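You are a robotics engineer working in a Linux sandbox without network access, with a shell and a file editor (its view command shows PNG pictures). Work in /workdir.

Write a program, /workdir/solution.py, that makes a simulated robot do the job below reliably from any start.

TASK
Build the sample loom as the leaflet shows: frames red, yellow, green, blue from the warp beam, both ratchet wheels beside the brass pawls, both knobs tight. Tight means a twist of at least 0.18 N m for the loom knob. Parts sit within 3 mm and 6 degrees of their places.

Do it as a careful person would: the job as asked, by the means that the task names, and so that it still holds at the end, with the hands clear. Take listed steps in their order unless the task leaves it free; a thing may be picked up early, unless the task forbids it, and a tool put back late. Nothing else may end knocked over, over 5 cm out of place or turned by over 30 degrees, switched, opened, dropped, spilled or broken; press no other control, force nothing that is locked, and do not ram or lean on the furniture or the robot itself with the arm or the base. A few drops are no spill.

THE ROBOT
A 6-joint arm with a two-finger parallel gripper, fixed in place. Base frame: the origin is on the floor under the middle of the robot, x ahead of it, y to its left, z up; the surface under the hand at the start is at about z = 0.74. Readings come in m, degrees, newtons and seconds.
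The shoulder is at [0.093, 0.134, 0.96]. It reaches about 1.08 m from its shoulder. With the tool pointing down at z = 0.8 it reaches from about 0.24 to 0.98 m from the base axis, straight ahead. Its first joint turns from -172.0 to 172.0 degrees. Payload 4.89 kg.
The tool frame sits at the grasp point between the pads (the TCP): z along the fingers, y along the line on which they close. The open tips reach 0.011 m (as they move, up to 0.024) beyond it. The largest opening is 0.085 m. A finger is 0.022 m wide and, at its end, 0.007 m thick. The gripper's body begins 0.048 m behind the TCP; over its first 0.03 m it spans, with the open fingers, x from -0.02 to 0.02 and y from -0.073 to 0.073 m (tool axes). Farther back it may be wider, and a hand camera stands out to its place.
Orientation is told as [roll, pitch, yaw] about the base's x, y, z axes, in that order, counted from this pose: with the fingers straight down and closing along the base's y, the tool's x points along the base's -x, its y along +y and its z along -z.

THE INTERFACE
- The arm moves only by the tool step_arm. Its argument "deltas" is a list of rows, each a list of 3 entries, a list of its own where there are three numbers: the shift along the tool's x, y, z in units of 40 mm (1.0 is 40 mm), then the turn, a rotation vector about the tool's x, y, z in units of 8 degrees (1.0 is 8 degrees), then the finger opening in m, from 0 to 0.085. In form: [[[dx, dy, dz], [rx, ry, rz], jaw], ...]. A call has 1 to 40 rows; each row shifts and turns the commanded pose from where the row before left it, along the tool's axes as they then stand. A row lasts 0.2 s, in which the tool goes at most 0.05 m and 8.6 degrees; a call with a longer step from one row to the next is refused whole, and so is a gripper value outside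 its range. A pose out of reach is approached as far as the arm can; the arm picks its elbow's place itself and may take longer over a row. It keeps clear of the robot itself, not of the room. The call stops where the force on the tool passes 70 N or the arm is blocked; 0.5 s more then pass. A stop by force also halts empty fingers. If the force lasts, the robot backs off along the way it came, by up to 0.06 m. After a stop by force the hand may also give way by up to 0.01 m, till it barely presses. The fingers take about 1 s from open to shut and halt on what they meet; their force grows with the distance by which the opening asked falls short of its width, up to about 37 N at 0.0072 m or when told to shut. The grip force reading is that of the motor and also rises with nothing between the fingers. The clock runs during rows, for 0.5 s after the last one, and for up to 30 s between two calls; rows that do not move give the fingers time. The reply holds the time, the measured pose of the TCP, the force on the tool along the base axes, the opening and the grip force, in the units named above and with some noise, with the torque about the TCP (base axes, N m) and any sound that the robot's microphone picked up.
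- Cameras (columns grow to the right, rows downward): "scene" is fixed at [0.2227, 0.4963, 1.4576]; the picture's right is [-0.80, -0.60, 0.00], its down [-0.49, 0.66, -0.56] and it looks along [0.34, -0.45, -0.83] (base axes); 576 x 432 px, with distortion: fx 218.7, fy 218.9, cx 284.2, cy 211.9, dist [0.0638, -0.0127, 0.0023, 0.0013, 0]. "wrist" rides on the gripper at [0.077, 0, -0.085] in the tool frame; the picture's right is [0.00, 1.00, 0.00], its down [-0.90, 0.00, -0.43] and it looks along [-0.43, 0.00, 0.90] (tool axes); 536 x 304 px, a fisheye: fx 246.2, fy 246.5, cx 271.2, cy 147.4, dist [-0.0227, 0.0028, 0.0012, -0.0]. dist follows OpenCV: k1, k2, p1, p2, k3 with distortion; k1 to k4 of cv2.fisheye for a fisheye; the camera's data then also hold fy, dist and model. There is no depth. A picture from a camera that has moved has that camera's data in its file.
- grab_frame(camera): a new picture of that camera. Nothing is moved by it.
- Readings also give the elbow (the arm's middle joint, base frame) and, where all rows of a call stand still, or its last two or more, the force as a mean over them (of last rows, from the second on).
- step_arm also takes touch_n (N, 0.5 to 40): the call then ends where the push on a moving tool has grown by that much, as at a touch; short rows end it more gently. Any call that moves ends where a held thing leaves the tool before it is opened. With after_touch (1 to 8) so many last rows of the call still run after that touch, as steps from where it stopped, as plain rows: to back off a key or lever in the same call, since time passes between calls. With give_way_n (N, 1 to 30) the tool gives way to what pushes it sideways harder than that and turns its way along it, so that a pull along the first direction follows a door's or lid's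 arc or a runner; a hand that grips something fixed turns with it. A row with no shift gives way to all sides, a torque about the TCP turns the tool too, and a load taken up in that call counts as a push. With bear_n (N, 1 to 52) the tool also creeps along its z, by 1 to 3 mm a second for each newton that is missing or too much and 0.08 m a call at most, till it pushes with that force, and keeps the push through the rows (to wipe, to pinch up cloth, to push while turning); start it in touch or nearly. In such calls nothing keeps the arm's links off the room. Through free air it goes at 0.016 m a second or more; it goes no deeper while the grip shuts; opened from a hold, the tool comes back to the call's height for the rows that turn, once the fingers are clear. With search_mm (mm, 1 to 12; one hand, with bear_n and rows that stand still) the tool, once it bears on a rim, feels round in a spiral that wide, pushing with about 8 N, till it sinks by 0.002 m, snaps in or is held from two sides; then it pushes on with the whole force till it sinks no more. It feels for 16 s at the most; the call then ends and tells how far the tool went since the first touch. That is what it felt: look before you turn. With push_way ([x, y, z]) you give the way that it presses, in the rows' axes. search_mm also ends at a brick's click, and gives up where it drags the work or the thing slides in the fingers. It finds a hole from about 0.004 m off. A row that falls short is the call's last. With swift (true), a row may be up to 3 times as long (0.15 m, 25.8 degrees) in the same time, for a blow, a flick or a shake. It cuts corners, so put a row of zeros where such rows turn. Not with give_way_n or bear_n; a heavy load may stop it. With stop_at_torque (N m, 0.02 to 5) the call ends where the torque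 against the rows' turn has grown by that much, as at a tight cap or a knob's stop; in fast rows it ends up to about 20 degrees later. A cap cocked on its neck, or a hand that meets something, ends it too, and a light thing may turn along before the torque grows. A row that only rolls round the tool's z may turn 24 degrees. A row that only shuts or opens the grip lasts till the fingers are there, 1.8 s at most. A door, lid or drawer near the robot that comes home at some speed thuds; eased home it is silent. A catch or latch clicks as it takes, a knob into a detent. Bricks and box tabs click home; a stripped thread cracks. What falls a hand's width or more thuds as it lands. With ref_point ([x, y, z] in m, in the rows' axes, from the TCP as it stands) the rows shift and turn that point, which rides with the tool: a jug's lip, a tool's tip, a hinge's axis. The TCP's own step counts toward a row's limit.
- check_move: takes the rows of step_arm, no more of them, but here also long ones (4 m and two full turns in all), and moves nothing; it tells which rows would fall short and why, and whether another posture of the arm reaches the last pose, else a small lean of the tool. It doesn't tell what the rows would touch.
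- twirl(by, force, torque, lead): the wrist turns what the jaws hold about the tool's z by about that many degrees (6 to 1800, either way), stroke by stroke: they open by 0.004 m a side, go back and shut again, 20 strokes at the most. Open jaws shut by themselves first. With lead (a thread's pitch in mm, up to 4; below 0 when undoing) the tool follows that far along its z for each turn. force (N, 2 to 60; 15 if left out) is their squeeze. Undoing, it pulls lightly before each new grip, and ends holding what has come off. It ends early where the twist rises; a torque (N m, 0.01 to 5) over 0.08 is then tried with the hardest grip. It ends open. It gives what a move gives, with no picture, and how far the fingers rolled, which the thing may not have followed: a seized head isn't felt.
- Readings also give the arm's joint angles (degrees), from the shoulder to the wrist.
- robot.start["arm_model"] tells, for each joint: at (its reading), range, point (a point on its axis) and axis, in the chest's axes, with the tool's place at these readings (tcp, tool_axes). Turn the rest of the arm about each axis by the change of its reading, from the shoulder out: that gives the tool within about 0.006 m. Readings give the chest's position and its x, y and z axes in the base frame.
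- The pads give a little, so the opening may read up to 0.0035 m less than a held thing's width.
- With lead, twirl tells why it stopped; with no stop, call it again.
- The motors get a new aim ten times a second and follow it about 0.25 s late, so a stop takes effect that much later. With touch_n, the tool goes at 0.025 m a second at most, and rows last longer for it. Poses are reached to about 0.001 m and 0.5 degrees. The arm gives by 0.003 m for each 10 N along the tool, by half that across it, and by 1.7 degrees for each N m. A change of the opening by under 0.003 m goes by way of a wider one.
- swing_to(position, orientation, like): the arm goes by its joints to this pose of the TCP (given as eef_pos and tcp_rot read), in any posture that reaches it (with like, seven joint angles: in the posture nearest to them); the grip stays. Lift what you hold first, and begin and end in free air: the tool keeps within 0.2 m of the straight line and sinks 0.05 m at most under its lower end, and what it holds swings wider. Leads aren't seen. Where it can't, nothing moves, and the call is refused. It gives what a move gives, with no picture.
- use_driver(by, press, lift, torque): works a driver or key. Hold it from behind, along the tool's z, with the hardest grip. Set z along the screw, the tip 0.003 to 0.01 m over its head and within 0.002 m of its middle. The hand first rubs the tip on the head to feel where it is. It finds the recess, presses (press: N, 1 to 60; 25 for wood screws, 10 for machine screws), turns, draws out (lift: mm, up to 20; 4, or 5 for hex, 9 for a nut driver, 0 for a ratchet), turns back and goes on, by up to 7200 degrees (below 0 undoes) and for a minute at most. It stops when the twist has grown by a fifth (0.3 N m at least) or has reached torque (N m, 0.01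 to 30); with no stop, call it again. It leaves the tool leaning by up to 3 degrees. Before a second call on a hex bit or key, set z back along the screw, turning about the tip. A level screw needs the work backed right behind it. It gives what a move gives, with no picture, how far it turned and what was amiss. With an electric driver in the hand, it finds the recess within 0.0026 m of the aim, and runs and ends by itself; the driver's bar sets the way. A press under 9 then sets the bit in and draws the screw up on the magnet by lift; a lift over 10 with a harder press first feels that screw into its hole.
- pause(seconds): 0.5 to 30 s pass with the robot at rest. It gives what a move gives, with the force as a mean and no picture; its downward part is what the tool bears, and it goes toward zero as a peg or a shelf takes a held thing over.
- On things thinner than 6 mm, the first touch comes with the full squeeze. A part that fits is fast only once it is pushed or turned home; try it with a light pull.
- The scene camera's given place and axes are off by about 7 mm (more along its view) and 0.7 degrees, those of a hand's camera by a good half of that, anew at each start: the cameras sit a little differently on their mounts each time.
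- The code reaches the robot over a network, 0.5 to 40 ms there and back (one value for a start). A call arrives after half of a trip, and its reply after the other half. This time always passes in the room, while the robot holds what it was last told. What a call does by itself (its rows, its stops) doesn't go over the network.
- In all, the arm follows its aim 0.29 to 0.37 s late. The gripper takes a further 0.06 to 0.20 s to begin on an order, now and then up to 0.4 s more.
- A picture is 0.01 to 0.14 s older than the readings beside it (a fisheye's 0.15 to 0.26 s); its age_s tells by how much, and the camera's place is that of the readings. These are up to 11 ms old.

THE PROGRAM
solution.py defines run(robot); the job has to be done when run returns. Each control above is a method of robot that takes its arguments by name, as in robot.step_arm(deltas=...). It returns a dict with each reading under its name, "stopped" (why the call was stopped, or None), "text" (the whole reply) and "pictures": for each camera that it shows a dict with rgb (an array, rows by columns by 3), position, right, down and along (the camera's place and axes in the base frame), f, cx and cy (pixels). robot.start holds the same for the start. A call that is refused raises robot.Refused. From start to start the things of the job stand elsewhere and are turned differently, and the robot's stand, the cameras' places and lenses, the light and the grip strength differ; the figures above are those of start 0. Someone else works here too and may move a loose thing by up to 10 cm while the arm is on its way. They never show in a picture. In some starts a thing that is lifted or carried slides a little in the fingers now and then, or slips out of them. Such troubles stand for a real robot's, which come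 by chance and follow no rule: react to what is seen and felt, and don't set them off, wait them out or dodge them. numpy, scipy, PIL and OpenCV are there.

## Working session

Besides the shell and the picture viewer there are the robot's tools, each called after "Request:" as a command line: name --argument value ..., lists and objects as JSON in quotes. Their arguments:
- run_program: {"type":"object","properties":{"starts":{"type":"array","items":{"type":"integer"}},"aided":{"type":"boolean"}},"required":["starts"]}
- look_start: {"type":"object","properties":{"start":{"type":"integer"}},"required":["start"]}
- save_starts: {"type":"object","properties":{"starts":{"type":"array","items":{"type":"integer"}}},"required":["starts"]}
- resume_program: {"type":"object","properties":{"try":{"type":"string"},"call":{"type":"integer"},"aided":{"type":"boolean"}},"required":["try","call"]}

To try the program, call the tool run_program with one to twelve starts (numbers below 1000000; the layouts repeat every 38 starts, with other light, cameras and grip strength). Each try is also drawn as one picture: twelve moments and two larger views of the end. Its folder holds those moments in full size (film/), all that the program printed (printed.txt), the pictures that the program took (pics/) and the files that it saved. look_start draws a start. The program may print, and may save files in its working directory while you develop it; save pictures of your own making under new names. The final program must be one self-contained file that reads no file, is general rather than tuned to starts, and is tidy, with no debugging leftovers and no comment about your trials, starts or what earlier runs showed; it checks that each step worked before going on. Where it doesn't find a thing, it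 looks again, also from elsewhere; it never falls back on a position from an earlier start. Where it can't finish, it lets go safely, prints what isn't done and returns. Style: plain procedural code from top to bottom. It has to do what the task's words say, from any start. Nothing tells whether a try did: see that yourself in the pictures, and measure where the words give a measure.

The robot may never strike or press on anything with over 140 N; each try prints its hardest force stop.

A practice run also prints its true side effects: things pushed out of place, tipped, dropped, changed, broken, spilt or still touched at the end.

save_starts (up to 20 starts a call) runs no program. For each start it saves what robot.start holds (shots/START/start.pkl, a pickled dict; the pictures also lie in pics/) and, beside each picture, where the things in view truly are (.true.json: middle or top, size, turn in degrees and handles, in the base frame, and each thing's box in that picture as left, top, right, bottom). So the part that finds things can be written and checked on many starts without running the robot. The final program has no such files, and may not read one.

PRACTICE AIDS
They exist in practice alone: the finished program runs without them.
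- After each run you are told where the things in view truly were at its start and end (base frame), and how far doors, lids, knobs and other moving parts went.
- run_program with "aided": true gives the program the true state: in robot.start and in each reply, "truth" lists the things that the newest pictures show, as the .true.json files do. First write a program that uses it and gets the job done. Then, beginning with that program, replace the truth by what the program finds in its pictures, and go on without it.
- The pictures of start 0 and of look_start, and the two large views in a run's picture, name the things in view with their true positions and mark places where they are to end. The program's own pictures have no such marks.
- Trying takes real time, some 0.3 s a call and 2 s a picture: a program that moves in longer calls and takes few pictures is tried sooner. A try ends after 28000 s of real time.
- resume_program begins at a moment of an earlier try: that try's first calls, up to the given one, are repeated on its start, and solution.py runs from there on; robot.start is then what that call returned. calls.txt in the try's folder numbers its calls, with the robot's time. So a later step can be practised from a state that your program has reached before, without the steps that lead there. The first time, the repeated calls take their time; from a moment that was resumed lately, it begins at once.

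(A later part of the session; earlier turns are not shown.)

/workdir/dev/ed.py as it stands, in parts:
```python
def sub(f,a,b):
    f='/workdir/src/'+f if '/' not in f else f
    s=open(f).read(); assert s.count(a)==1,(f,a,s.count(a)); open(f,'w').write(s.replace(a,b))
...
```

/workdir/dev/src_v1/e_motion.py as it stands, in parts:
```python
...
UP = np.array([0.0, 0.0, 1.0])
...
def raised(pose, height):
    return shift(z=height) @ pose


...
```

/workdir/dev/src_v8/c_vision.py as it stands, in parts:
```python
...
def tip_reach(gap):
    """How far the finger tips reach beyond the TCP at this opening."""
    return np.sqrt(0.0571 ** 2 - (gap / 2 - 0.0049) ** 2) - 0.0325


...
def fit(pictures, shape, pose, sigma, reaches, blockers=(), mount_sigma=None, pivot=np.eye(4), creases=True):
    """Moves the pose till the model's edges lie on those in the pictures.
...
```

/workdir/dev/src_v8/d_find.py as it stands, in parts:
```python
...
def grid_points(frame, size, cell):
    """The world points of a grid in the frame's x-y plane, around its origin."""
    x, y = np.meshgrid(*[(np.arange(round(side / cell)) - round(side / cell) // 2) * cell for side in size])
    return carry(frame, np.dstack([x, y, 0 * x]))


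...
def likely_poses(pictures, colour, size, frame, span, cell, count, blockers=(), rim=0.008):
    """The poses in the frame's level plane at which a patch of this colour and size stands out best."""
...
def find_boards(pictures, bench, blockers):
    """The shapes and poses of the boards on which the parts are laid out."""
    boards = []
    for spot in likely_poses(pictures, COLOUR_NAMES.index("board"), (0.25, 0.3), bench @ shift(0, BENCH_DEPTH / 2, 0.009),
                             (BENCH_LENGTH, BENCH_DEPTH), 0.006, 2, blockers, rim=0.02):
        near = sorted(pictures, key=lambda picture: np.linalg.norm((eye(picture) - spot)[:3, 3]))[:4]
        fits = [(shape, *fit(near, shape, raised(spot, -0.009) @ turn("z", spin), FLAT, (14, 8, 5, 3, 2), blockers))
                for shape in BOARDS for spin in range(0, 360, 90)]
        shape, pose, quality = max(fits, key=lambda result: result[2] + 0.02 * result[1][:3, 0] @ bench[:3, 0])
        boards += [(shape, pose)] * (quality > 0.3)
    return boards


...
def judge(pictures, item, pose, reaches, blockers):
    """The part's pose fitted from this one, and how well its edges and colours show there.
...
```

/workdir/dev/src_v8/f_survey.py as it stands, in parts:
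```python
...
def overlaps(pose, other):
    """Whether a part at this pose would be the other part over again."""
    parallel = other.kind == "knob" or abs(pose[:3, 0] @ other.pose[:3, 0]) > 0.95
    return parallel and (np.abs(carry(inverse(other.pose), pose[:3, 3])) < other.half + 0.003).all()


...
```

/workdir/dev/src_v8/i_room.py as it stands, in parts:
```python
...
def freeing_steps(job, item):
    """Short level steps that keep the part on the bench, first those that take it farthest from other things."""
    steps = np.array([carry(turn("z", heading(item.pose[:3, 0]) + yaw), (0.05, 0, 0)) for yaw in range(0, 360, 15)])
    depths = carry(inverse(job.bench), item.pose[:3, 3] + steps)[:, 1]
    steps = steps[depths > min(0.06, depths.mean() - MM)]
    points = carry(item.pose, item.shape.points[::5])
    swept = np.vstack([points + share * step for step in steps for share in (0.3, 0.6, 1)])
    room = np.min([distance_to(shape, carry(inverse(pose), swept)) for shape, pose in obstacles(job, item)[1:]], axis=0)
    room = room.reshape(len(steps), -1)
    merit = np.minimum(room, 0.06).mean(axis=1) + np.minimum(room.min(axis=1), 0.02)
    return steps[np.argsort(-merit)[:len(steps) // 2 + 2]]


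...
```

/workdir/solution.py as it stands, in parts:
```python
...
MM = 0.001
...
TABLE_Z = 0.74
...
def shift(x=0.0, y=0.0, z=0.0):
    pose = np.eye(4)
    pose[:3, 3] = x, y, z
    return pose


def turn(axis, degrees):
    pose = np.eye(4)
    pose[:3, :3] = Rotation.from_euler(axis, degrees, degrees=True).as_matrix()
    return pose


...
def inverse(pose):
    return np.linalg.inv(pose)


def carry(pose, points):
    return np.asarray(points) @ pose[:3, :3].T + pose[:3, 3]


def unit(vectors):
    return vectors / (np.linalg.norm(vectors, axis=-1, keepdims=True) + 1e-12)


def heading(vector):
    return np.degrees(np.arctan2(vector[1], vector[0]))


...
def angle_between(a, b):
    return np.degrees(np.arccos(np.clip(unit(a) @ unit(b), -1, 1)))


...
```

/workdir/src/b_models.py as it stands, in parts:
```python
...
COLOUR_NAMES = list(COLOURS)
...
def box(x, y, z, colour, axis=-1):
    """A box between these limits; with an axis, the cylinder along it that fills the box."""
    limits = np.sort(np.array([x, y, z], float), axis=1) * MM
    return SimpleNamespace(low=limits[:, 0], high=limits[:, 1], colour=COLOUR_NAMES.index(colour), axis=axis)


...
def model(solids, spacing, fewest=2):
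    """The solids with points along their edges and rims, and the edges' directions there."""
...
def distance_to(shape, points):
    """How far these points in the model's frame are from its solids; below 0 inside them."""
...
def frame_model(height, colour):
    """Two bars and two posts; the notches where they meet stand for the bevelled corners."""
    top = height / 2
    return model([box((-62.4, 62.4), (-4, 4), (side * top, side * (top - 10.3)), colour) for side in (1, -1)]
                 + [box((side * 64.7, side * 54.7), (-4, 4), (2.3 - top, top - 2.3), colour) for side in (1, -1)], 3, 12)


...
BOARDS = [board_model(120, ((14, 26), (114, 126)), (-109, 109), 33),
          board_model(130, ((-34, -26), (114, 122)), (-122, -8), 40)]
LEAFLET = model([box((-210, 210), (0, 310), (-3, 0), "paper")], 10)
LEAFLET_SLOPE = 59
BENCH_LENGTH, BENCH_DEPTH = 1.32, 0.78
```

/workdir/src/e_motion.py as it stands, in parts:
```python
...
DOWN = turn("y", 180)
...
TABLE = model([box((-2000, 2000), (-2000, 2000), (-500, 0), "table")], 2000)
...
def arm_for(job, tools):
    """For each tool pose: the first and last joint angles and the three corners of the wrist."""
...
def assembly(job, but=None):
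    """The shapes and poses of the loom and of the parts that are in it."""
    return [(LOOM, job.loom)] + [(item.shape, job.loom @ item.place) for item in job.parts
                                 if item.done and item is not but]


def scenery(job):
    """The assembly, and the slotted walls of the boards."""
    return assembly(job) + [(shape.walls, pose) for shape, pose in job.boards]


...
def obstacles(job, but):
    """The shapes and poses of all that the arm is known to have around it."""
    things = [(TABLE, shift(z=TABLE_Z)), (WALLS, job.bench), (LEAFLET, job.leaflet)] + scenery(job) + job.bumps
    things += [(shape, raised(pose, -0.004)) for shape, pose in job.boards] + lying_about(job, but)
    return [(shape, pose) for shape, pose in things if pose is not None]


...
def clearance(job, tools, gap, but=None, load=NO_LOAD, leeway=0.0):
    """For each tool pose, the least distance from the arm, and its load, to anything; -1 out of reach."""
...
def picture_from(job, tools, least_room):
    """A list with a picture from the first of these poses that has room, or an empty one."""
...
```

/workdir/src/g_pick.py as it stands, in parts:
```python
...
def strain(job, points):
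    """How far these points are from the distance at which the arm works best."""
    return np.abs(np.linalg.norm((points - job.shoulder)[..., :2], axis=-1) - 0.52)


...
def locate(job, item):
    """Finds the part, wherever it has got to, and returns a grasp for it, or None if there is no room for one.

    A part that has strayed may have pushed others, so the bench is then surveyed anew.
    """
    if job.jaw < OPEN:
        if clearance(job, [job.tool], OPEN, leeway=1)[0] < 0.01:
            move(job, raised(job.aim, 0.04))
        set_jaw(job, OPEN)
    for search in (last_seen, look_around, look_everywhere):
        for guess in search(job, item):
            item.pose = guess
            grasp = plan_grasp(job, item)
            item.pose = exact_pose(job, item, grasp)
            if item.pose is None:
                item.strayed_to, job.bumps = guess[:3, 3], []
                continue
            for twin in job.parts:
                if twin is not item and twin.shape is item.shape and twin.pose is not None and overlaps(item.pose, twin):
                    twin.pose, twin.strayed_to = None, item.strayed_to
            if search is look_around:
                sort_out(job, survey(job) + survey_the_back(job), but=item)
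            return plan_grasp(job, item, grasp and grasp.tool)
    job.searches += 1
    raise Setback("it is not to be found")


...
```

```bash
cd /workdir; awk 'length>120{print FILENAME": "FNR": "length": "$0}' src/*.py
```

```text
src/b_models.py: 106: 121:                  + [box((side * 64.7, side * 54.7), (-4, 4), (2.3 - top, top - 2.3), colour) for side in (1, -1)], 3, 12)
src/c_vision.py: 50: 121:             corners = [(x, side * y, z) for half, inner, outer, z in pair for x in (half, -half) for y in (inner, outer)]
src/d_find.py: 73: 128:     points = np.stack([grid_points(shift(*middle[:2], TABLE_Z + z), (0.44, 0.44), cell) for z in np.arange(-0.006, 0.18, cell)])
src/d_find.py: 84: 130:     inside = (distance < -0.002) & (distance_to(model([s for s in item.shape.solids if s.colour == item.colour], 50), probes) < 0)
src/d_find.py: 86: 124:     seeds = points.reshape(-1, 3)[random.choice(room.size, 4096, p=(room.ravel() + 1e-6) ** 2 / ((room + 1e-6) ** 2).sum())]
src/d_find.py: 95: 126:             cells = ((probes @ new_spins.transpose(0, 2, 1) + new_places[:, None] - points[0, 0, 0]) / cell + 0.5).astype(int)
src/d_find.py: 105: 125:         if all(np.abs(distance_to(item.shape, carry(inverse(other) @ pose, probes[:48]))).mean() > 0.006 for other in poses):
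src/d_find.py: 165: 122:     pose, quality = fit(pictures, LEAFLET, best[1] @ turn("x", LEAFLET_SLOPE), (15, 8, 15, 1, 3, 3), (12, 8, 4), blockers)
src/d_find.py: 172: 122:     for spot in likely_poses(pictures, COLOUR_NAMES.index("board"), (0.25, 0.3), bench @ shift(0, BENCH_DEPTH / 2, 0.009),
src/e_motion.py: 188: 121:         routes.append([shift(*pull * unit(job.shoulder - end[:3, 3]) * [1, 1, 0] + UP * max(height - end[2, 3], 0)) @ end
src/f_survey.py: 68: 124:     return picture_from(job, [spot @ turn("yx", (-back, aside)) @ turn("z", spin * share) @ shift(-0.03, 0, distance) @ DOWN
src/f_survey.py: 81: 121:     sunk = np.any([distance_to(shape, carry(inverse(other), points)) < -0.003 for shape, other in assembly(job)], axis=0)
src/g_pick.py: 58: 121:         tools = np.array([shift(*spot) @ turn("z", yaw) @ tool for spot in bare_spots(job) for yaw in range(0, 360, 30)])
src/g_pick.py: 65: 123:         cost = turns - np.minimum(room, 0.03) + 0.08 * strain(job, tools[:, :3, 3]) + 3e-5 * np.abs(arm_for(job, tools)[1])
src/g_pick.py: 72: 124:     """Ways to hold the part, as (cost, offset along it, flip, pitch, roll, air between it and the pads), the best first."""
src/g_pick.py: 111: 121:         if cost >= best[0] or min(clearance(job, way, opening).min(), clearance(job, [tool], width, item)[0]) < 0.5 * MM:
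src/g_pick.py: 162: 121:     fits = [judge(pictures, item, pose @ shift(x), (12, 8, 5, 3, 2), scenery(job)) for x in np.linspace(-0.09, 0.09, 14)]
src/g_pick.py: 239: 121:                 if twin is not item and twin.shape is item.shape and twin.pose is not None and overlaps(item.pose, twin):
src/g_pick.py: 267: 127:     if np.linalg.norm(np.cross(job.tool[:3, 3] - tool[:3, 3], way)) > 0.02 or angle_between(job.tool[:3, 0], tool[:3, 0]) > 10:
src/i_room.py: 20: 123:     around = [(shape, pose) for shape, pose in obstacles(job, item) if all(shape is not flat for flat in [TABLE] + BOARDS)]
src/i_room.py: 25: 121:     return [steps[i] for i in np.argsort(-merit) if i and merit[i] > merit[0] - 0.004 and depth[i] > min(0.06, depth[0])]
src/i_room.py: 35: 121:     leans = [raised(turn("z", heading(step) + yaw) @ turn("xy", lean) @ DOWN @ shift(z=-tip_reach(0)), 0.004 * any(lean))
```

```bash
cd /workdir; cp -r src dev/src_v9; cat dev/ed.py; python3 - <<'E'
exec(open('/workdir/dev/ed.py').read())
sub('b_models.py','''    return model([box((-62.4, 62.4), (-4, 4), (side * top, side * (top - 10.3)), colour) for side in (1, -1)]
                 + [box((side * 64.7, side * 54.7), (-4, 4), (2.3 - top, top - 2.3), colour) for side in (1, -1)], 3, 12)
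''','''    bars = [box((-62.4, 62.4), (-4, 4), (side * top, side * (top - 10.3)), colour) for side in (1, -1)]
    posts = [box((side * 64.7, side * 54.7), (-4, 4), (2.3 - top, top - 2.3), colour) for side in (1, -1)]
    return model(bars + posts, 3, 12)
''')
sub('c_vision.py','''            corners = [(x, side * y, z) for half, inner, outer, z in pair for x in (half, -half) for y in (inner, outer)]
''','''            corners = [(x, side * y, z) for half, inner, outer, z in pair
                       for x in (half, -half) for y in (inner, outer)]
''')
sub('d_find.py','''    points = np.stack([grid_points(shift(*middle[:2], TABLE_Z + z), (0.44, 0.44), cell) for z in np.arange(-0.006, 0.18, cell)])
''','''    points = np.stack([grid_points(shift(*middle[:2], TABLE_Z + z), (0.44, 0.44), cell)
                       for z in np.arange(-0.006, 0.18, cell)])
''')
sub('d_find.py','''    inside = (distance < -0.002) & (distance_to(model([s for s in item.shape.solids if s.colour == item.colour], 50), probes) < 0)
''','''    coloured = model([solid for solid in item.shape.solids if solid.colour == item.colour], 50)
    inside = (distance < -0.002) & (distance_to(coloured, probes) < 0)
''')
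sub('d_find.py','''    seeds = points.reshape(-1, 3)[random.choice(room.size, 4096, p=(room.ravel() + 1e-6) ** 2 / ((room + 1e-6) ** 2).sum())]
''','''    odds = (room.ravel() + 1e-6).astype(float) ** 2
    seeds = points.reshape(-1, 3)[random.choice(room.size, 4096, p=odds / odds.sum())]
''')
sub('d_find.py','''            cells = ((probes @ new_spins.transpose(0, 2, 1) + new_places[:, None] - points[0, 0, 0]) / cell + 0.5).astype(int)
''','''            placed = probes @ new_spins.transpose(0, 2, 1) + new_places[:, None]
            cells = ((placed - points[0, 0, 0]) / cell + 0.5).astype(int)
''')
sub('d_find.py','''        if all(np.abs(distance_to(item.shape, carry(inverse(other) @ pose, probes[:48]))).mean() > 0.006 for other in poses):
''','''        apart = [np.abs(distance_to(item.shape, carry(inverse(other) @ pose, probes[:48]))).mean() for other in poses]
        if min(apart, default=1) > 0.006:
''')
sub('d_find.py','''    pose, quality = fit(pictures, LEAFLET, best[1] @ turn("x", LEAFLET_SLOPE), (15, 8, 15, 1, 3, 3), (12, 8, 4), blockers)
''','''    sheet = best[1] @ turn("x", LEAFLET_SLOPE)
    pose, quality = fit(pictures, LEAFLET, sheet, (15, 8, 15, 1, 3, 3), (12, 8, 4), blockers)
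''')
sub('d_find.py','''    boards = []
    for spot in likely_poses(pictures, COLOUR_NAMES.index("board"), (0.25, 0.3), bench @ shift(0, BENCH_DEPTH / 2, 0.009),
                             (BENCH_LENGTH, BENCH_DEPTH), 0.006, 2, blockers, rim=0.02):
''','''    boards, plane = [], bench @ shift(0, BENCH_DEPTH / 2, 0.009)
    for spot in likely_poses(pictures, COLOUR_NAMES.index("board"), (0.25, 0.3), plane, (BENCH_LENGTH, BENCH_DEPTH),
                             0.006, 2, blockers, rim=0.02):
''')
sub('e_motion.py','''        routes.append([shift(*pull * unit(job.shoulder - end[:3, 3]) * [1, 1, 0] + UP * max(height - end[2, 3], 0)) @ end
                       for end in (job.tool, goal)] + [goal])
''','''        routes.append([shift(*pull * unit(job.shoulder - end[:3, 3])[:2], max(height - end[2, 3], 0)) @ end
                       for end in (job.tool, goal)] + [goal])
''')
sub('f_survey.py','''    return picture_from(job, [spot @ turn("yx", (-back, aside)) @ turn("z", spin * share) @ shift(-0.03, 0, distance) @ DOWN
                              for back in (0, 12, 25, 40) for aside in (0, 20, -20) for share in (1, 0.6)], 0.01)
''','''    views = [spot @ turn("yx", (-back, aside)) @ turn("z", spin * share) @ shift(-0.03, 0, distance) @ DOWN
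             for back in (0, 12, 25, 40) for aside in (0, 20, -20) for share in (1, 0.6)]
    return picture_from(job, views, 0.01)
''')
sub('f_survey.py','''    sunk = np.any([distance_to(shape, carry(inverse(other), points)) < -0.003 for shape, other in assembly(job)], axis=0)
''','''    sunk = np.any([distance_to(shape, carry(inverse(other), points)) < -0.003
                   for shape, other in assembly(job)], axis=0)
''')
sub('g_pick.py','''        tools = np.array([shift(*spot) @ turn("z", yaw) @ tool for spot in bare_spots(job) for yaw in range(0, 360, 30)])
''','''        tools = np.array([shift(*spot) @ turn("z", yaw) @ tool
                          for spot in bare_spots(job) for yaw in range(0, 360, 30)])
''')
sub('g_pick.py','''        cost = turns - np.minimum(room, 0.03) + 0.08 * strain(job, tools[:, :3, 3]) + 3e-5 * np.abs(arm_for(job, tools)[1])
''','''        effort = 0.08 * strain(job, tools[:, :3, 3]) + 3e-5 * np.abs(arm_for(job, tools)[1])
        cost = turns - np.minimum(room, 0.03) + effort
''')
sub('g_pick.py','''    """Ways to hold the part, as (cost, offset along it, flip, pitch, roll, air between it and the pads), the best first."""
''','''    """Ways to hold the part, as (cost, offset along it, flip, pitch, roll, air beside the pads), the best first."""
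''')
sub('g_pick.py','''        if cost >= best[0] or min(clearance(job, way, opening).min(), clearance(job, [tool], width, item)[0]) < 0.5 * MM:
''','''        if cost >= best[0] or min(*clearance(job, way, opening), *clearance(job, [tool], width, item)) < 0.5 * MM:
''')
sub('g_pick.py','''    fits = [judge(pictures, item, pose @ shift(x), (12, 8, 5, 3, 2), scenery(job)) for x in np.linspace(-0.09, 0.09, 14)]
''','''    fits = [judge(pictures, item, pose @ shift(slide), (12, 8, 5, 3, 2), scenery(job))
            for slide in np.linspace(-0.09, 0.09, 14)]
''')
sub('g_pick.py','''            for twin in job.parts:
                if twin is not item and twin.shape is item.shape and twin.pose is not None and overlaps(item.pose, twin):
''','''            for twin in [other for other in job.parts if other is not item and other.shape is item.shape]:
                if twin.pose is not None and overlaps(item.pose, twin):
''')
sub('g_pick.py','''    if np.linalg.norm(np.cross(job.tool[:3, 3] - tool[:3, 3], way)) > 0.02 or angle_between(job.tool[:3, 0], tool[:3, 0]) > 10:
''','''    aside = np.linalg.norm(np.cross(job.tool[:3, 3] - tool[:3, 3], way))
    if aside > 0.02 or angle_between(job.tool[:3, 0], tool[:3, 0]) > 10:
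''')
sub('i_room.py','''    around = [(shape, pose) for shape, pose in obstacles(job, item) if all(shape is not flat for flat in [TABLE] + BOARDS)]
    room = np.min([distance_to(shape, carry(inverse(pose), swept)) for shape, pose in around], axis=0)
    room = room.reshape(len(steps), -1)
''','''    room = np.min([distance_to(shape, carry(inverse(pose), swept)) for shape, pose in obstacles(job, item)
                   if all(shape is not flat for flat in [TABLE] + BOARDS)], axis=0).reshape(len(steps), -1)
''')
sub('i_room.py','''    return [steps[i] for i in np.argsort(-merit) if i and merit[i] > merit[0] - 0.004 and depth[i] > min(0.06, depth[0])]
''','''    useful = (merit > merit[0] - 0.004) & (depth > min(0.06, depth[0])) & steps.any(axis=1)
    return steps[useful][np.argsort(-merit[useful])]
''')
sub('i_room.py','''    leans = [raised(turn("z", heading(step) + yaw) @ turn("xy", lean) @ DOWN @ shift(z=-tip_reach(0)), 0.004 * any(lean))
''','''    fingers = DOWN @ shift(z=-tip_reach(0))
    leans = [raised(turn("z", heading(step) + yaw) @ turn("xy", lean) @ fingers, 0.004 * any(lean))
''')
E
./build.sh final; awk 'length>120' solution.py; cp -r src dev/src_v10; cp solution.py dev/final_v10.py; python3 -c "import solution"
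```

```text
def sub(f,a,b):
    f='/workdir/src/'+f if '/' not in f else f
    s=open(f).read(); assert s.count(a)==1,(f,a,s.count(a)); open(f,'w').write(s.replace(a,b))
def between(f,a,b,new):
    f='/workdir/src/'+f if '/' not in f else f
    s=open(f).read(); i=s.index(a); j=s.index(b,i) if b else len(s); open(f,'w').write(s[:i]+new+s[j:])
1785 solution.py
```

Request:
run_program --starts '[215,419,540,29,30,31,32,33,34,35,36,37]'

```text
start 215: the program ran to its end; ended at 1024 s after 406 calls; force stops 0; side effects: none; picture: runs/031_start215/film.png
truly, at the start (base frame, m): loom frame middle [0.595, -0.388, 0.808], turned 140.0 degrees; red heddle frame middle [0.807, -0.216, 0.793], turned -128.0 degrees; yellow heddle frame middle [0.888, -0.112, 0.793], turned -128.0 degrees; green heddle frame middle [0.78, -0.251, 0.793], turned -128.0 degrees; blue heddle frame middle [0.861, -0.147, 0.793], turned -128.0 degrees; reed middle [0.834, -0.182, 0.785], turned -128.0 degrees; warp beam middle [0.428, -0.544, 0.773], turned -134.0 degrees; take-up roller middle [0.379, -0.594, 0.773], turned -134.0 degrees; cross beam middle [0.739, -0.108, 0.758], turned -38.0 degrees; cross beam middle [0.692, -0.071, 0.758], turned -38.0 degrees; reed rail middle [0.29, -0.582, 0.757], turned 49.0 degrees; castle board middle [0.325, -0.733, 0.755], turned -120.0 degrees; loom knob middle [0.285, -0.479, 0.758], turned -134.0 degrees; loom knob middle [0.189, -0.568, 0.758], turned -147.0 degrees; beam board middle [0.329, -0.584, 0.76], turned -134.0 degrees
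truly, at the end (base frame, m): loom frame middle [0.595, -0.388, 0.808], turned 140.0 degrees; red heddle frame middle [0.628, -0.418, 0.812], turned 140.0 degrees; yellow heddle frame middle [0.613, -0.405, 0.812], turned 140.0 degrees; green heddle frame middle [0.597, -0.393, 0.812], turned 140.0 degrees; blue heddle frame middle [0.583, -0.38, 0.812], turned 140.0 degrees; reed middle [0.545, -0.349, 0.804], turned 140.0 degrees; warp beam middle [0.67, -0.453, 0.785], turned 140.0 degrees; take-up roller middle [0.516, -0.322, 0.785], turned 140.0 degrees; cross beam middle [0.7, -0.48, 0.831], turned -40.0 degrees; cross beam middle [0.487, -0.3, 0.831], turned -40.0 degrees; reed rail middle [0.546, -0.349, 0.846], turned 140.0 degrees; castle board middle [0.605, -0.399, 0.864], turned -40.0 degrees; loom knob middle [0.653, -0.343, 0.879], turned 73.0 degrees; loom knob middle [0.557, -0.456, 0.879], turned -51.0 degrees
first knob: it is no longer where it was
The loom is built.

start 419: the program ran to its end; ended at 1121 s after 483 calls; force stops 0; side effects: none; picture: runs/031_start419/film.png
truly, at the start (base frame, m): loom frame middle [0.591, -0.416, 0.808], turned -32.0 degrees; red heddle frame middle [0.813, -0.294, 0.793], turned -135.0 degrees; yellow heddle frame middle [0.906, -0.2, 0.793], turned -135.0 degrees; green heddle frame middle [0.782, -0.325, 0.793], turned -135.0 degrees; blue heddle frame middle [0.875, -0.231, 0.793], turned -135.0 degrees; reed middle [0.844, -0.263, 0.785], turned -135.0 degrees; warp beam middle [0.429, -0.615, 0.773], turned -135.0 degrees; take-up roller middle [0.379, -0.665, 0.773], turned -135.0 degrees; cross beam middle [0.759, -0.178, 0.758], turned -45.0 degrees; cross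 beam middle [0.716, -0.136, 0.758], turned -45.0 degrees; reed rail middle [0.285, -0.463, 0.748], turned 129.0 degrees; castle board middle [0.209, -0.829, 0.746], turned 16.0 degrees; loom knob middle [0.301, -0.525, 0.758], turned -99.0 degrees; loom knob middle [0.156, -0.652, 0.758], turned -20.0 degrees
truly, at the end (base frame, m): loom frame middle [0.59, -0.416, 0.808], turned -32.0 degrees; red heddle frame middle [0.553, -0.391, 0.812], turned 148.0 degrees; yellow heddle frame middle [0.57, -0.402, 0.812], turned 149.0 degrees; green heddle frame middle [0.588, -0.412, 0.812], turned 149.0 degrees; reed middle [0.644, -0.448, 0.804], turned 148.0 degrees; warp beam middle [0.504, -0.364, 0.785], turned -32.0 degrees; cross beam middle [0.472, -0.342, 0.831], turned -31.0 degrees; cross beam middle [0.71, -0.487, 0.831], turned -32.0 degrees; reed rail middle [0.644, -0.448, 0.846], turned 148.0 degrees; castle board middle [0.578, -0.407, 0.864], turned -32.0 degrees; loom knob middle [0.617, -0.344, 0.879], turned -169.0 degrees; loom knob middle [0.54, -0.47, 0.879], turned 169.0 degrees
back cross beam: it is no longer where it was
front cross beam: it is no longer where it was
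The loom is built.

start 540: the program ran to its end; ended at 943 s after 363 calls; force stops 0; side effects: none; picture: runs/031_start540/film.png
truly, at the start (base frame, m): loom frame middle [0.573, -0.452, 0.808], turned -123.0 degrees; red heddle frame middle [0.793, -0.279, 0.793], turned -141.0 degrees; yellow heddle frame middle [0.896, -0.196, 0.793], turned -141.0 degrees; green heddle frame middle [0.759, -0.307, 0.793], turned -141.0 degrees; blue heddle frame middle [0.861, -0.224, 0.793], turned -141.0 degrees; reed middle [0.827, -0.252, 0.785], turned -141.0 degrees; warp beam middle [0.437, -0.629, 0.773], turned -133.0 degrees; take-up roller middle [0.389, -0.68, 0.773], turned -133.0 degrees; cross beam middle [0.752, -0.158, 0.758], turned -51.0 degrees; cross beam middle [0.733, -0.097, 0.758], turned -47.0 degrees; reed rail middle [0.403, -0.784, 0.757], turned -142.0 degrees; castle board middle [0.201, -0.763, 0.753], turned -44.0 degrees; loom knob middle [0.231, -0.523, 0.749], turned -127.0 degrees; loom knob middle [0.202, -0.599, 0.758], turned -99.0 degrees
truly, at the end (base frame, m): loom frame middle [0.573, -0.452, 0.808], turned -123.0 degrees; red heddle frame middle [0.6, -0.415, 0.812], turned -123.0 degrees; green heddle frame middle [0.578, -0.449, 0.812], turned -123.0 degrees; blue heddle frame middle [0.567, -0.465, 0.812], turned -123.0 degrees; reed middle [0.54, -0.505, 0.804], turned -123.0 degrees; warp beam middle [0.628, -0.368, 0.785], turned -123.0 degrees; take-up roller middle [0.517, -0.537, 0.785], turned -123.0 degrees; cross beam middle [0.651, -0.335, 0.831], turned -123.0 degrees; cross beam middle [0.498, -0.569, 0.831], turned -123.0 degrees; reed rail middle [0.54, -0.505, 0.846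], turned -123.0 degrees; castle board middle [0.582, -0.44, 0.864], turned 57.0 degrees; loom knob middle [0.521, -0.4, 0.879], turned 43.0 degrees; loom knob middle [0.645, -0.481, 0.879], turned 65.0 degrees
The loom is built.

start 29: the program ran to its end; ended at 699 s after 401 calls; force stops 0; side effects: none; picture: runs/031_start29/film.png
truly, at the start (base frame, m): loom frame middle [0.549, -0.396, 0.808], turned 147.0 degrees; red heddle frame middle [0.763, -0.25, 0.793], turned -154.0 degrees; yellow heddle frame middle [0.882, -0.191, 0.793], turned -154.0 degrees; green heddle frame middle [0.724, -0.269, 0.793], turned -154.0 degrees; blue heddle frame middle [0.842, -0.211, 0.793], turned -154.0 degrees; reed middle [0.803, -0.23, 0.785], turned -154.0 degrees; warp beam middle [0.388, -0.576, 0.773], turned -141.0 degrees; take-up roller middle [0.204, -0.748, 0.761], turned -8.0 degrees; cross beam middle [0.75, -0.123, 0.758], turned -64.0 degrees; cross beam middle [0.723, -0.069, 0.758], turned -64.0 degrees; reed rail middle [0.445, -0.71, 0.748], turned -49.0 degrees; castle board middle [0.258, -0.667, 0.755], turned -150.0 degrees; loom knob middle [0.233, -0.441, 0.753], turned 48.0 degrees; loom knob middle [0.097, -0.62, 0.754], turned -58.0 degrees
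truly, at the end (base frame, m): loom frame middle [0.549, -0.396, 0.808], turned 147.0 degrees; yellow heddle frame middle [0.569, -0.411, 0.812], turned 147.0 degrees; green heddle frame middle [0.552, -0.401, 0.812], turned 147.0 degrees; blue heddle frame middle [0.536, -0.39, 0.812], turned 147.0 degrees; reed middle [0.496, -0.364, 0.804], turned 147.0 degrees; warp beam middle [0.633, -0.451, 0.785], turned 147.0 degrees; take-up roller middle [0.463, -0.34, 0.785], turned -120.0 degrees; cross beam middle [0.665, -0.475, 0.831], turned -33.0 degrees; cross beam middle [0.431, -0.322, 0.831], turned -33.0 degrees; reed rail middle [0.496, -0.364, 0.846], turned -33.0 degrees; castle board middle [0.561, -0.407, 0.864], turned -33.0 degrees; loom knob middle [0.233, -0.442, 0.753], turned 48.0 degrees; loom knob middle [0.097, -0.62, 0.754], turned -58.0 degrees
first knob: there is no room to set it down
first knob: there is no room to set it down
first knob: there is no room to set it down
first knob: there is no room to set it down
first knob: there is no room to set it down
first knob: there is no room to set it down
first knob: there is no room to set it down
first knob: there is no room to set it down
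first knob: there is no room to set it down
first knob: there is no room to set it down
first knob: there is no room to set it down
first knob: there is no room to set it down
first knob: there is no room to set it down
Stopped: the first knob could not be put in.
Not done: first knob, second knob.

start 30: the program ran to its end; ended at 1072 s after 438 calls; force stops 0; side effects: none; picture: runs/031_start30/film.png
truly, at the start (base frame, m): loom frame middle [0.482, -0.277, 0.808], turned 6.0 degrees; red heddle frame middle [0.736, -0.146, 0.793], turned -138.0 degrees; yellow heddle frame middle [0.834, -0.057, 0.793], turned -138.0 degrees; green heddle frame middle [0.704, -0.175, 0.793], turned -138.0 degrees; blue heddle frame middle [0.801, -0.086, 0.793], turned -138.0 degrees; reed middle [0.769, -0.116, 0.785], turned -138.0 degrees; warp beam middle [0.358, -0.474, 0.773], turned -135.0 degrees; take-up roller middle [0.18, -0.795, 0.755], turned 62.0 degrees; cross beam middle [0.688, -0.027, 0.758], turned -48.0 degrees; cross beam middle [0.597, 0.081, 0.749], turned 135.0 degrees; reed rail middle [0.269, -0.566, 0.757], turned -135.0 degrees; castle board middle [0.221, -0.613, 0.755], turned -135.0 degrees; loom knob middle [0.191, -0.436, 0.758], turned -21.0 degrees; loom knob middle [0.091, -0.586, 0.749], turned -58.0 degrees; shaft board middle [0.721, -0.064, 0.756], turned -138.0 degrees
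truly, at the end (base frame, m): loom frame middle [0.482, -0.277, 0.808], turned 6.0 degrees; red heddle frame middle [0.437, -0.28, 0.812], turned -174.0 degrees; yellow heddle frame middle [0.456, -0.278, 0.812], turned -174.0 degrees; blue heddle frame middle [0.496, -0.274, 0.812], turned 6.0 degrees; reed middle [0.544, -0.268, 0.804], turned -174.0 degrees; warp beam middle [0.382, -0.289, 0.785], turned 6.0 degrees; take-up roller middle [0.584, -0.267, 0.785], turned -174.0 degrees; cross beam middle [0.343, -0.291, 0.831], turned -174.0 degrees; cross beam middle [0.62, -0.261, 0.831], turned -174.0 degrees; reed rail middle [0.545, -0.269, 0.846], turned -174.0 degrees; castle board middle [0.467, -0.278, 0.864], turned -174.0 degrees; loom knob middle [0.475, -0.35, 0.879], turned 143.0 degrees; loom knob middle [0.458, -0.203, 0.879], turned 171.0 degrees
blue heddle frame: it does not go in as it is held
back cross beam: it is no longer where it was
The loom is built.

start 31: the program ran to its end; ended at 1013 s after 397 calls; force stops 0; side effects: none; picture: runs/031_start31/film.png
truly, at the start (base frame, m): loom frame middle [0.552, -0.472, 0.808], turned -135.0 degrees; red heddle frame middle [0.766, -0.325, 0.793], turned -137.0 degrees; yellow heddle frame middle [0.863, -0.236, 0.793], turned -137.0 degrees; green heddle frame middle [0.734, -0.355, 0.793], turned -137.0 degrees; blue heddle frame middle [0.831, -0.266, 0.793], turned -137.0 degrees; reed middle [0.799, -0.295, 0.785], turned -137.0 degrees; warp beam middle [0.393, -0.651, 0.773], turned -135.0 degrees; take-up roller middle [0.344, -0.7, 0.773], turned -135.0 degrees; cross beam middle [0.717, -0.207, 0.758], turned -47.0 degrees; cross beam middle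 [0.676, -0.163, 0.758], turned -47.0 degrees; reed rail middle [0.304, -0.742, 0.757], turned -135.0 degrees; castle board middle [0.176, -0.79, 0.753], turned 104.0 degrees; loom knob middle [0.261, -0.549, 0.758], turned -110.0 degrees; loom knob middle [0.209, -0.614, 0.758], turned -169.0 degrees; beam board middle [0.293, -0.689, 0.76], turned -135.0 degrees
truly, at the end (base frame, m): loom frame middle [0.552, -0.471, 0.808], turned -135.0 degrees; red heddle frame middle [0.585, -0.441, 0.812], turned -135.0 degrees; yellow heddle frame middle [0.571, -0.454, 0.812], turned -135.0 degrees; blue heddle frame middle [0.543, -0.484, 0.812], turned -135.0 degrees; warp beam middle [0.623, -0.4, 0.785], turned -135.0 degrees; take-up roller middle [0.479, -0.543, 0.785], turned -135.0 degrees; cross beam middle [0.654, -0.374, 0.831], turned -135.0 degrees; cross beam middle [0.455, -0.571, 0.831], turned -135.0 degrees; reed rail middle [0.509, -0.517, 0.846], turned -135.0 degrees; castle board middle [0.564, -0.463, 0.864], turned 45.0 degrees; loom knob middle [0.512, -0.41, 0.879], turned 36.0 degrees; loom knob middle [0.616, -0.515, 0.879], turned 24.0 degrees
front cross beam: it is no longer where it was
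The loom is built.

start 32: the program ran to its end; ended at 921 s after 352 calls; force stops 0; side effects: none; picture: runs/031_start32/film.png
truly, at the start (base frame, m): loom frame middle [0.46, -0.37, 0.808], turned -34.0 degrees; red heddle frame middle [0.721, -0.212, 0.793], turned -138.0 degrees; yellow heddle frame middle [0.819, -0.124, 0.793], turned -138.0 degrees; green heddle frame middle [0.688, -0.242, 0.793], turned -138.0 degrees; blue heddle frame middle [0.786, -0.153, 0.793], turned -138.0 degrees; reed middle [0.754, -0.183, 0.785], turned -138.0 degrees; warp beam middle [0.348, -0.542, 0.773], turned -127.0 degrees; take-up roller middle [0.306, -0.597, 0.773], turned -127.0 degrees; cross beam middle [0.673, -0.094, 0.758], turned -48.0 degrees; cross beam middle [0.633, -0.049, 0.758], turned -48.0 degrees; reed rail middle [0.347, -0.693, 0.757], turned 52.0 degrees; castle board middle [0.16, -0.741, 0.751], turned 18.0 degrees; loom knob middle [0.211, -0.515, 0.758], turned 101.0 degrees; loom knob middle [0.137, -0.538, 0.758], turned 48.0 degrees; shaft board middle [0.707, -0.131, 0.756], turned -138.0 degrees
truly, at the end (base frame, m): loom frame middle [0.459, -0.37, 0.808], turned -34.0 degrees; red heddle frame middle [0.423, -0.343, 0.812], turned 146.0 degrees; yellow heddle frame middle [0.44, -0.354, 0.812], turned 146.0 degrees; green heddle frame middle [0.456, -0.365, 0.812], turned 146.0 degrees; reed middle [0.514, -0.403, 0.804], turned 146.0 degrees; warp beam middle [0.375, -0.316, 0.785], turned -33.0 degrees; cross beam middle [0.345, -0.291, 0.831], turned -34.0 degrees; cross beam middle [0.577, -0.446, 0.831], turned -34.0 degrees; reed rail middle [0.513, -0.404, 0.846], turned 146.0 degrees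; castle board middle [0.449, -0.36, 0.864], turned 146.0 degrees; loom knob middle [0.407, -0.422, 0.879], turned -108.0 degrees; loom knob middle [0.489, -0.299, 0.879], turned -44.0 degrees
The loom is built.

start 33: the program ran to its end; ended at 999 s after 413 calls; force stops 0; side effects: none; picture: runs/031_start33/film.png
truly, at the start (base frame, m): loom frame middle [0.52, -0.357, 0.808], turned 132.0 degrees; red heddle frame middle [0.694, -0.247, 0.793], turned -135.0 degrees; yellow heddle frame middle [0.787, -0.153, 0.793], turned -135.0 degrees; green heddle frame middle [0.663, -0.278, 0.793], turned -135.0 degrees; blue heddle frame middle [0.756, -0.185, 0.793], turned -135.0 degrees; reed middle [0.725, -0.216, 0.785], turned -135.0 degrees; warp beam middle [0.346, -0.602, 0.773], turned -142.0 degrees; take-up roller middle [0.115, -0.781, 0.754], turned -137.0 degrees; cross beam middle [0.64, -0.131, 0.758], turned -45.0 degrees; cross beam middle [0.563, -0.062, 0.757], turned -30.0 degrees; reed rail middle [0.333, -0.759, 0.756], turned -112.0 degrees; castle board middle [0.193, -0.724, 0.755], turned -142.0 degrees; loom knob middle [0.239, -0.5, 0.758], turned -158.0 degrees; loom knob middle [0.158, -0.526, 0.758], turned 173.0 degrees; shaft board middle [0.675, -0.166, 0.756], turned -135.0 degrees
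truly, at the end (base frame, m): loom frame middle [0.52, -0.357, 0.808], turned 132.0 degrees; red heddle frame middle [0.549, -0.391, 0.812], turned 131.0 degrees; green heddle frame middle [0.522, -0.362, 0.812], turned 131.0 degrees; blue heddle frame middle [0.508, -0.347, 0.812], turned 131.0 degrees; reed middle [0.477, -0.311, 0.804], turned 132.0 degrees; warp beam middle [0.586, -0.431, 0.785], turned 132.0 degrees; take-up roller middle [0.452, -0.28, 0.785], turned 132.0 degrees; cross beam middle [0.426, -0.254, 0.831], turned -48.0 degrees; cross beam middle [0.611, -0.462, 0.831], turned -48.0 degrees; reed rail middle [0.476, -0.31, 0.846], turned -48.0 degrees; castle board middle [0.529, -0.369, 0.864], turned -48.0 degrees; loom knob middle [0.584, -0.32, 0.879], turned 47.0 degrees; loom knob middle [0.473, -0.418, 0.879], turned -91.0 degrees; shaft board middle [0.675, -0.166, 0.756], turned -135.0 degrees
reed: it is no longer where it was
second knob: it does not go in as it is held
The loom is built.

start 34: the program ran to its end; ended at 1021 s after 413 calls; force stops 0; side effects: none; picture: runs/031_start34/film.png
truly, at the start (base frame, m): loom frame middle [0.6, -0.375, 0.808], turned -45.0 degrees; red heddle frame middle [0.772, -0.25, 0.793], turned -131.0 degrees; yellow heddle frame middle [0.859, -0.151, 0.793], turned -131.0 degrees; green heddle frame middle [0.743, -0.283, 0.793], turned -131.0 degrees; blue heddle frame middle [0.83, -0.184, 0.793], turned -131.0 degrees; reed middle [0.801, -0.217, 0.785], turned -131.0 degrees; warp beam middle [0.417, -0.562, 0.773], turned -127.0 degrees; take-up roller middle [0.197, -0.712, 0.76], turned -176.0 degrees; cross beam middle [0.711, -0.137, 0.758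], turned -41.0 degrees; cross beam middle [0.634, -0.07, 0.758], turned 154.0 degrees; reed rail middle [0.342, -0.665, 0.757], turned -127.0 degrees; castle board middle [0.32, -0.804, 0.753], turned 137.0 degrees; loom knob middle [0.217, -0.525, 0.758], turned 56.0 degrees; loom knob middle [0.126, -0.637, 0.753], turned 110.0 degrees; shaft board middle [0.749, -0.171, 0.756], turned -131.0 degrees
truly, at the end (base frame, m): loom frame middle [0.6, -0.375, 0.808], turned -45.0 degrees; red heddle frame middle [0.57, -0.341, 0.812], turned 135.0 degrees; yellow heddle frame middle [0.584, -0.355, 0.812], turned 135.0 degrees; green heddle frame middle [0.597, -0.37, 0.812], turned 135.0 degrees; blue heddle frame middle [0.611, -0.384, 0.812], turned 135.0 degrees; reed middle [0.646, -0.418, 0.804], turned 135.0 degrees; warp beam middle [0.528, -0.305, 0.785], turned -45.0 degrees; take-up roller middle [0.672, -0.448, 0.785], turned -45.0 degrees; cross beam middle [0.502, -0.275, 0.831], turned -45.0 degrees; cross beam middle [0.701, -0.472, 0.831], turned 136.0 degrees; reed rail middle [0.646, -0.418, 0.846], turned -44.0 degrees; castle board middle [0.591, -0.363, 0.864], turned 135.0 degrees; loom knob middle [0.643, -0.31, 0.879], turned -3.0 degrees; loom knob middle [0.538, -0.415, 0.879], turned -114.0 degrees
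back cross beam: it is no longer where it was
second knob: it slipped out of the fingers
The loom is built.

start 35: the program ran to its end; ended at 1071 s after 438 calls; force stops 0; side effects: none; picture: runs/031_start35/film.png
truly, at the start (base frame, m): loom frame middle [0.543, -0.335, 0.808], turned -57.0 degrees; red heddle frame middle [0.8, -0.141, 0.793], turned -135.0 degrees; yellow heddle frame middle [0.893, -0.048, 0.793], turned -135.0 degrees; green heddle frame middle [0.769, -0.172, 0.793], turned -135.0 degrees; blue heddle frame middle [0.862, -0.079, 0.793], turned -135.0 degrees; reed middle [0.831, -0.11, 0.785], turned -135.0 degrees; warp beam middle [0.437, -0.488, 0.773], turned -140.0 degrees; take-up roller middle [0.367, -0.604, 0.763], turned 71.0 degrees; cross beam middle [0.746, -0.025, 0.758], turned -45.0 degrees; cross beam middle [0.665, 0.03, 0.758], turned 166.0 degrees; reed rail middle [0.243, -0.548, 0.757], turned 139.0 degrees; castle board middle [0.251, -0.696, 0.752], turned -64.0 degrees; loom knob middle [0.284, -0.37, 0.758], turned -8.0 degrees; loom knob middle [0.157, -0.424, 0.749], turned -36.0 degrees; beam board middle [0.335, -0.518, 0.76], turned -140.0 degrees
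truly, at the end (base frame, m): loom frame middle [0.543, -0.335, 0.808], turned -57.0 degrees; red heddle frame middle [0.521, -0.296, 0.812], turned 123.0 degrees; yellow heddle frame middle [0.532, -0.313, 0.812], turned 123.0 degrees; green heddle frame middle [0.542, -0.331, 0.812], turned 123.0 degrees; blue heddle frame middle [0.553, -0.347, 0.812], turned 123.0 degrees; reed middle [0.579, -0.386, 0.804], turned 123.0 degrees; warp beam middle [0.488, -0.251, 0.785], turned -57.0 degrees; cross beam middle [0.469, -0.216, 0.831], turned -57.0 degrees; cross beam middle [0.62, -0.451, 0.831], turned 123.0 degrees; reed rail middle [0.579, -0.387, 0.846], turned 123.0 degrees; castle board middle [0.537, -0.32, 0.864], turned -57.0 degrees; loom knob middle [0.599, -0.281, 0.879], turned 126.0 degrees; loom knob middle [0.475, -0.361, 0.879], turned -169.0 degrees; beam board middle [0.335, -0.518, 0.76], turned -140.0 degrees
warp beam: it slipped out of the fingers
The loom is built.

start 36: the program ran to its end; ended at 1131 s after 462 calls; force stops 0; side effects: none; picture: runs/031_start36/film.png
truly, at the start (base frame, m): loom frame middle [0.515, -0.377, 0.808], turned 105.0 degrees; red heddle frame middle [0.753, -0.241, 0.793], turned -132.0 degrees; yellow heddle frame middle [0.841, -0.143, 0.793], turned -132.0 degrees; green heddle frame middle [0.723, -0.273, 0.793], turned -132.0 degrees; blue heddle frame middle [0.812, -0.176, 0.793], turned -132.0 degrees; reed middle [0.782, -0.208, 0.785], turned -132.0 degrees; warp beam middle [0.386, -0.583, 0.773], turned -143.0 degrees; take-up roller middle [0.167, -0.773, 0.767], turned -37.0 degrees; cross beam middle [0.693, -0.128, 0.758], turned -42.0 degrees; cross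 beam middle [0.649, -0.087, 0.758], turned -42.0 degrees; reed rail middle [0.289, -0.703, 0.757], turned -153.0 degrees; castle board middle [0.233, -0.755, 0.755], turned -148.0 degrees; loom knob middle [0.256, -0.441, 0.758], turned -157.0 degrees; loom knob middle [0.267, -0.517, 0.758], turned 173.0 degrees; shaft board middle [0.73, -0.161, 0.756], turned -132.0 degrees
truly, at the end (base frame, m): loom frame middle [0.516, -0.377, 0.808], turned 105.0 degrees; yellow heddle frame middle [0.52, -0.402, 0.812], turned 105.0 degrees; green heddle frame middle [0.515, -0.382, 0.812], turned -75.0 degrees; blue heddle frame middle [0.51, -0.363, 0.812], turned -75.0 degrees; reed middle [0.498, -0.317, 0.804], turned -75.0 degrees; warp beam middle [0.542, -0.474, 0.785], turned 105.0 degrees; take-up roller middle [0.488, -0.278, 0.785], turned -75.0 degrees; cross beam middle [0.55, -0.513, 0.831], turned -76.0 degrees; cross beam middle [0.479, -0.242, 0.831], turned -75.0 degrees; reed rail middle [0.498, -0.316, 0.846], turned -75.0 degrees; castle board middle [0.518, -0.393, 0.864], turned -75.0 degrees; loom knob middle [0.446, -0.411, 0.879], turned 122.0 degrees; loom knob middle [0.589, -0.373, 0.879], turned -8.0 degrees
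back cross beam: it is no longer where it was
back cross beam: a finger met something
The loom is built.

start 37: the program ran to its end; ended at 1089 s after 452 calls; force stops 0; side effects: none; picture: runs/031_start37/film.png
truly, at the start (base frame, m): loom frame middle [0.571, -0.444, 0.808], turned -134.0 degrees; red heddle frame middle [0.795, -0.288, 0.793], turned -138.0 degrees; yellow heddle frame middle [0.892, -0.199, 0.793], turned -138.0 degrees; green heddle frame middle [0.762, -0.318, 0.793], turned -138.0 degrees; blue heddle frame middle [0.86, -0.229, 0.793], turned -138.0 degrees; reed middle [0.827, -0.258, 0.785], turned -138.0 degrees; warp beam middle [0.433, -0.627, 0.773], turned -134.0 degrees; take-up roller middle [0.473, -0.337, 0.754], turned -56.0 degrees; cross beam middle [0.747, -0.17, 0.758], turned -48.0 degrees; cross beam middle [0.706, -0.125, 0.758], turned -48.0 degrees; reed rail middle [0.382, -0.796, 0.757], turned 52.0 degrees; castle board middle [0.214, -0.817, 0.751], turned 142.0 degrees; loom knob middle [0.27, -0.553, 0.758], turned -12.0 degrees; loom knob middle [0.153, -0.583, 0.749], turned 127.0 degrees; shaft board middle [0.78, -0.207, 0.756], turned -138.0 degrees
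truly, at the end (base frame, m): loom frame middle [0.571, -0.444, 0.808], turned -134.0 degrees; red heddle frame middle [0.604, -0.414, 0.812], turned -134.0 degrees; yellow heddle frame middle [0.59, -0.427, 0.812], turned -134.0 degrees; blue heddle frame middle [0.562, -0.456, 0.812], turned -134.0 degrees; warp beam middle [0.64, -0.372, 0.785], turned -134.0 degrees; take-up roller middle [0.5, -0.519, 0.785], turned -134.0 degrees; cross beam middle [0.67, -0.344, 0.831], turned -133.0 degrees; cross beam middle [0.477, -0.547, 0.831], turned -134.0 degrees; reed rail middle [0.53, -0.491, 0.846], turned 46.0 degrees; castle board middle [0.583, -0.435, 0.864], turned -133.0 degrees; loom knob middle [0.53, -0.384, 0.879], turned 148.0 degrees; loom knob middle [0.637, -0.486, 0.879], turned -32.0 degrees
blue heddle frame: it does not go in as it is held
blue heddle frame: it does not go in as it is held
front cross beam: it is no longer where it was
The loom is built.
```

View /workdir/runs/031_start29/film.png

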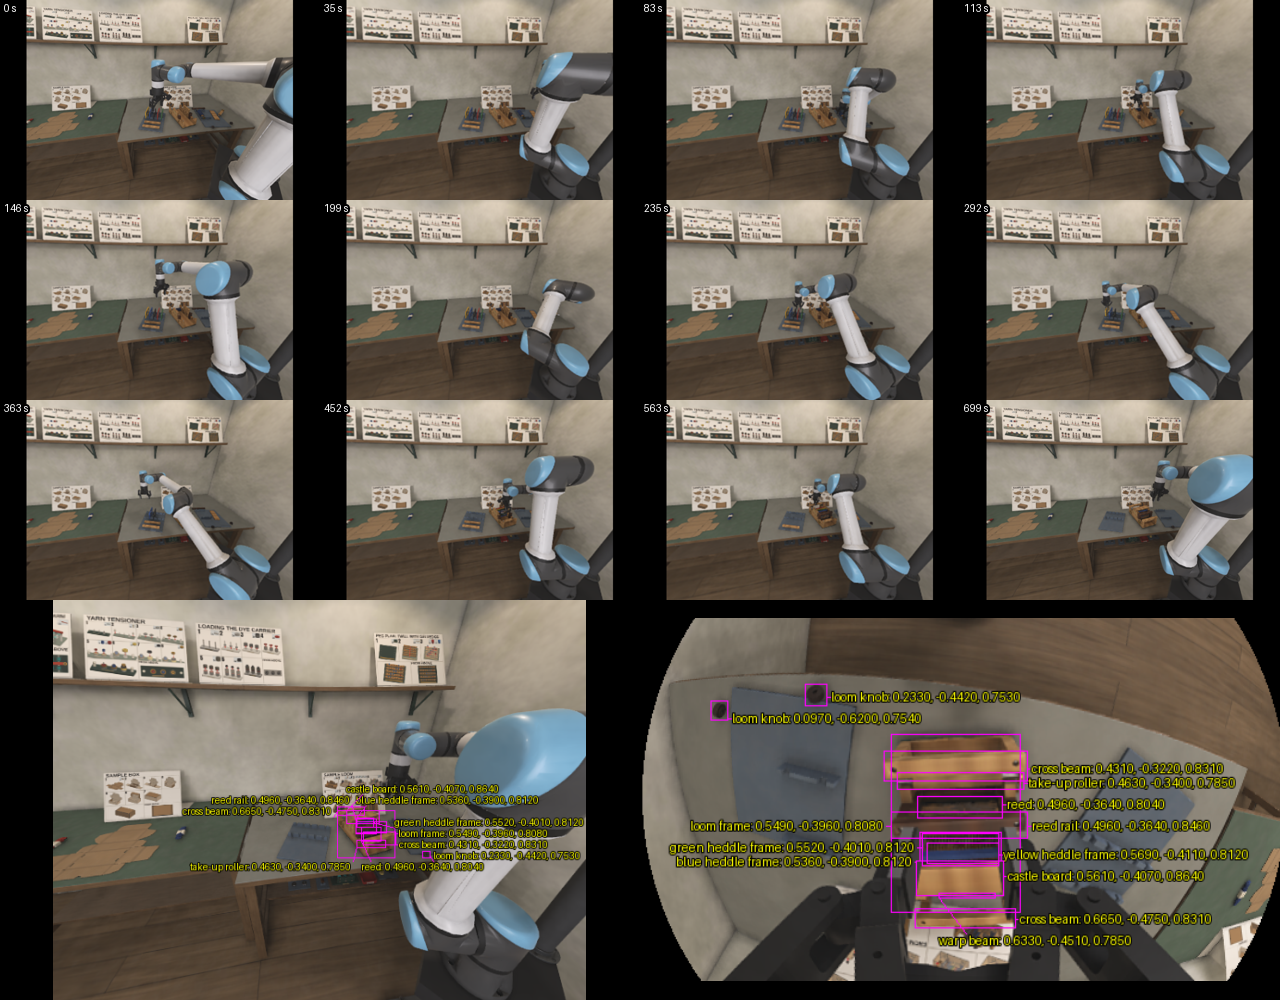

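```bash
cd /workdir; ls runs/031_start29; ls runs/031_start29/pics | tail -30; tail -45 runs/031_start29/calls.txt | cut -c1-220; cat dev/wheels.py
```

```text
calls.txt
film
film.png
pics
printed.txt
solution.py
383_wrist.json
383_wrist.png
385_wrist.json
385_wrist.png
393_wrist.json
393_wrist.png
396_wrist.json
396_wrist.png
398_wrist.json
398_wrist.png
400_wrist.json
400_wrist.png
404_wrist.json
404_wrist.png
407_wrist.json
407_wrist.png
409_wrist.json
409_wrist.png
415_wrist.json
415_wrist.png
426_wrist.json
426_wrist.png
429_wrist.json
429_wrist.png
431_wrist.json
431_wrist.png
434_wrist.json
434_wrist.png
437_wrist.json
437_wrist.png
357 620.0 s step_arm
358 620.0 s grab_frame
359 624.0 s step_arm
360 624.1 s grab_frame
361 628.2 s step_arm
362 630.3 s step_arm
363 630.4 s grab_frame
364 632.5 s step_arm
365 639.1 s step_arm
366 639.2 s grab_frame
367 640.6 s step_arm
368 640.6 s grab_frame
369 642.0 s step_arm
370 643.1 s step_arm
371 645.5 s step_arm
372 646.9 s step_arm
373 648.2 s step_arm
374 648.3 s grab_frame
375 649.7 s step_arm
376 650.8 s step_arm
377 651.9 s step_arm
378 653.0 s step_arm
379 655.6 s step_arm
380 659.3 s step_arm
381 660.8 s step_arm
382 661.9 s step_arm
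383 664.4 s step_arm
384 664.4 s grab_frame
385 666.0 s step_arm
386 669.0 s step_arm
387 669.0 s grab_frame
388 670.8 s step_arm
389 670.8 s grab_frame
390 678.3 s step_arm
391 680.0 s step_arm
392 680.1 s grab_frame
393 683.2 s step_arm
394 684.7 s step_arm
395 684.7 s grab_frame
396 686.9 s step_arm
397 691.2 s step_arm
398 692.1 s step_arm
399 693.9 s step_arm
400 696.4 s step_arm
401 699.3 s step_arm
exec(open('/workdir/dev/tools.py').read())
import re
ims=[]
for run in sys.argv[1:]:
    L=open(f'/workdir/runs/{run}/log.txt',errors='ignore').read().split('\n')
    n=None;seats=[]
    for l in L:
        m=re.match(r' *#(\d+) photo',l)
        if m:n=int(m[1])
        if l.strip().startswith('seat True') or l.strip().startswith('HOME'): seats.append(n)
    pic,job=st(run,seats[1])
    im=draw(pic,[],z=1)
    for x in (-100,102.6):
        q=project(pic,carry(job.loom,[(x*MM,-0.088,0.045)]))[0]; cv2.circle(im,tuple(q.round().astype(int).tolist()),26,(255,0,255),1)
    ims.append(label(im,run))
grid(ims,2)
```

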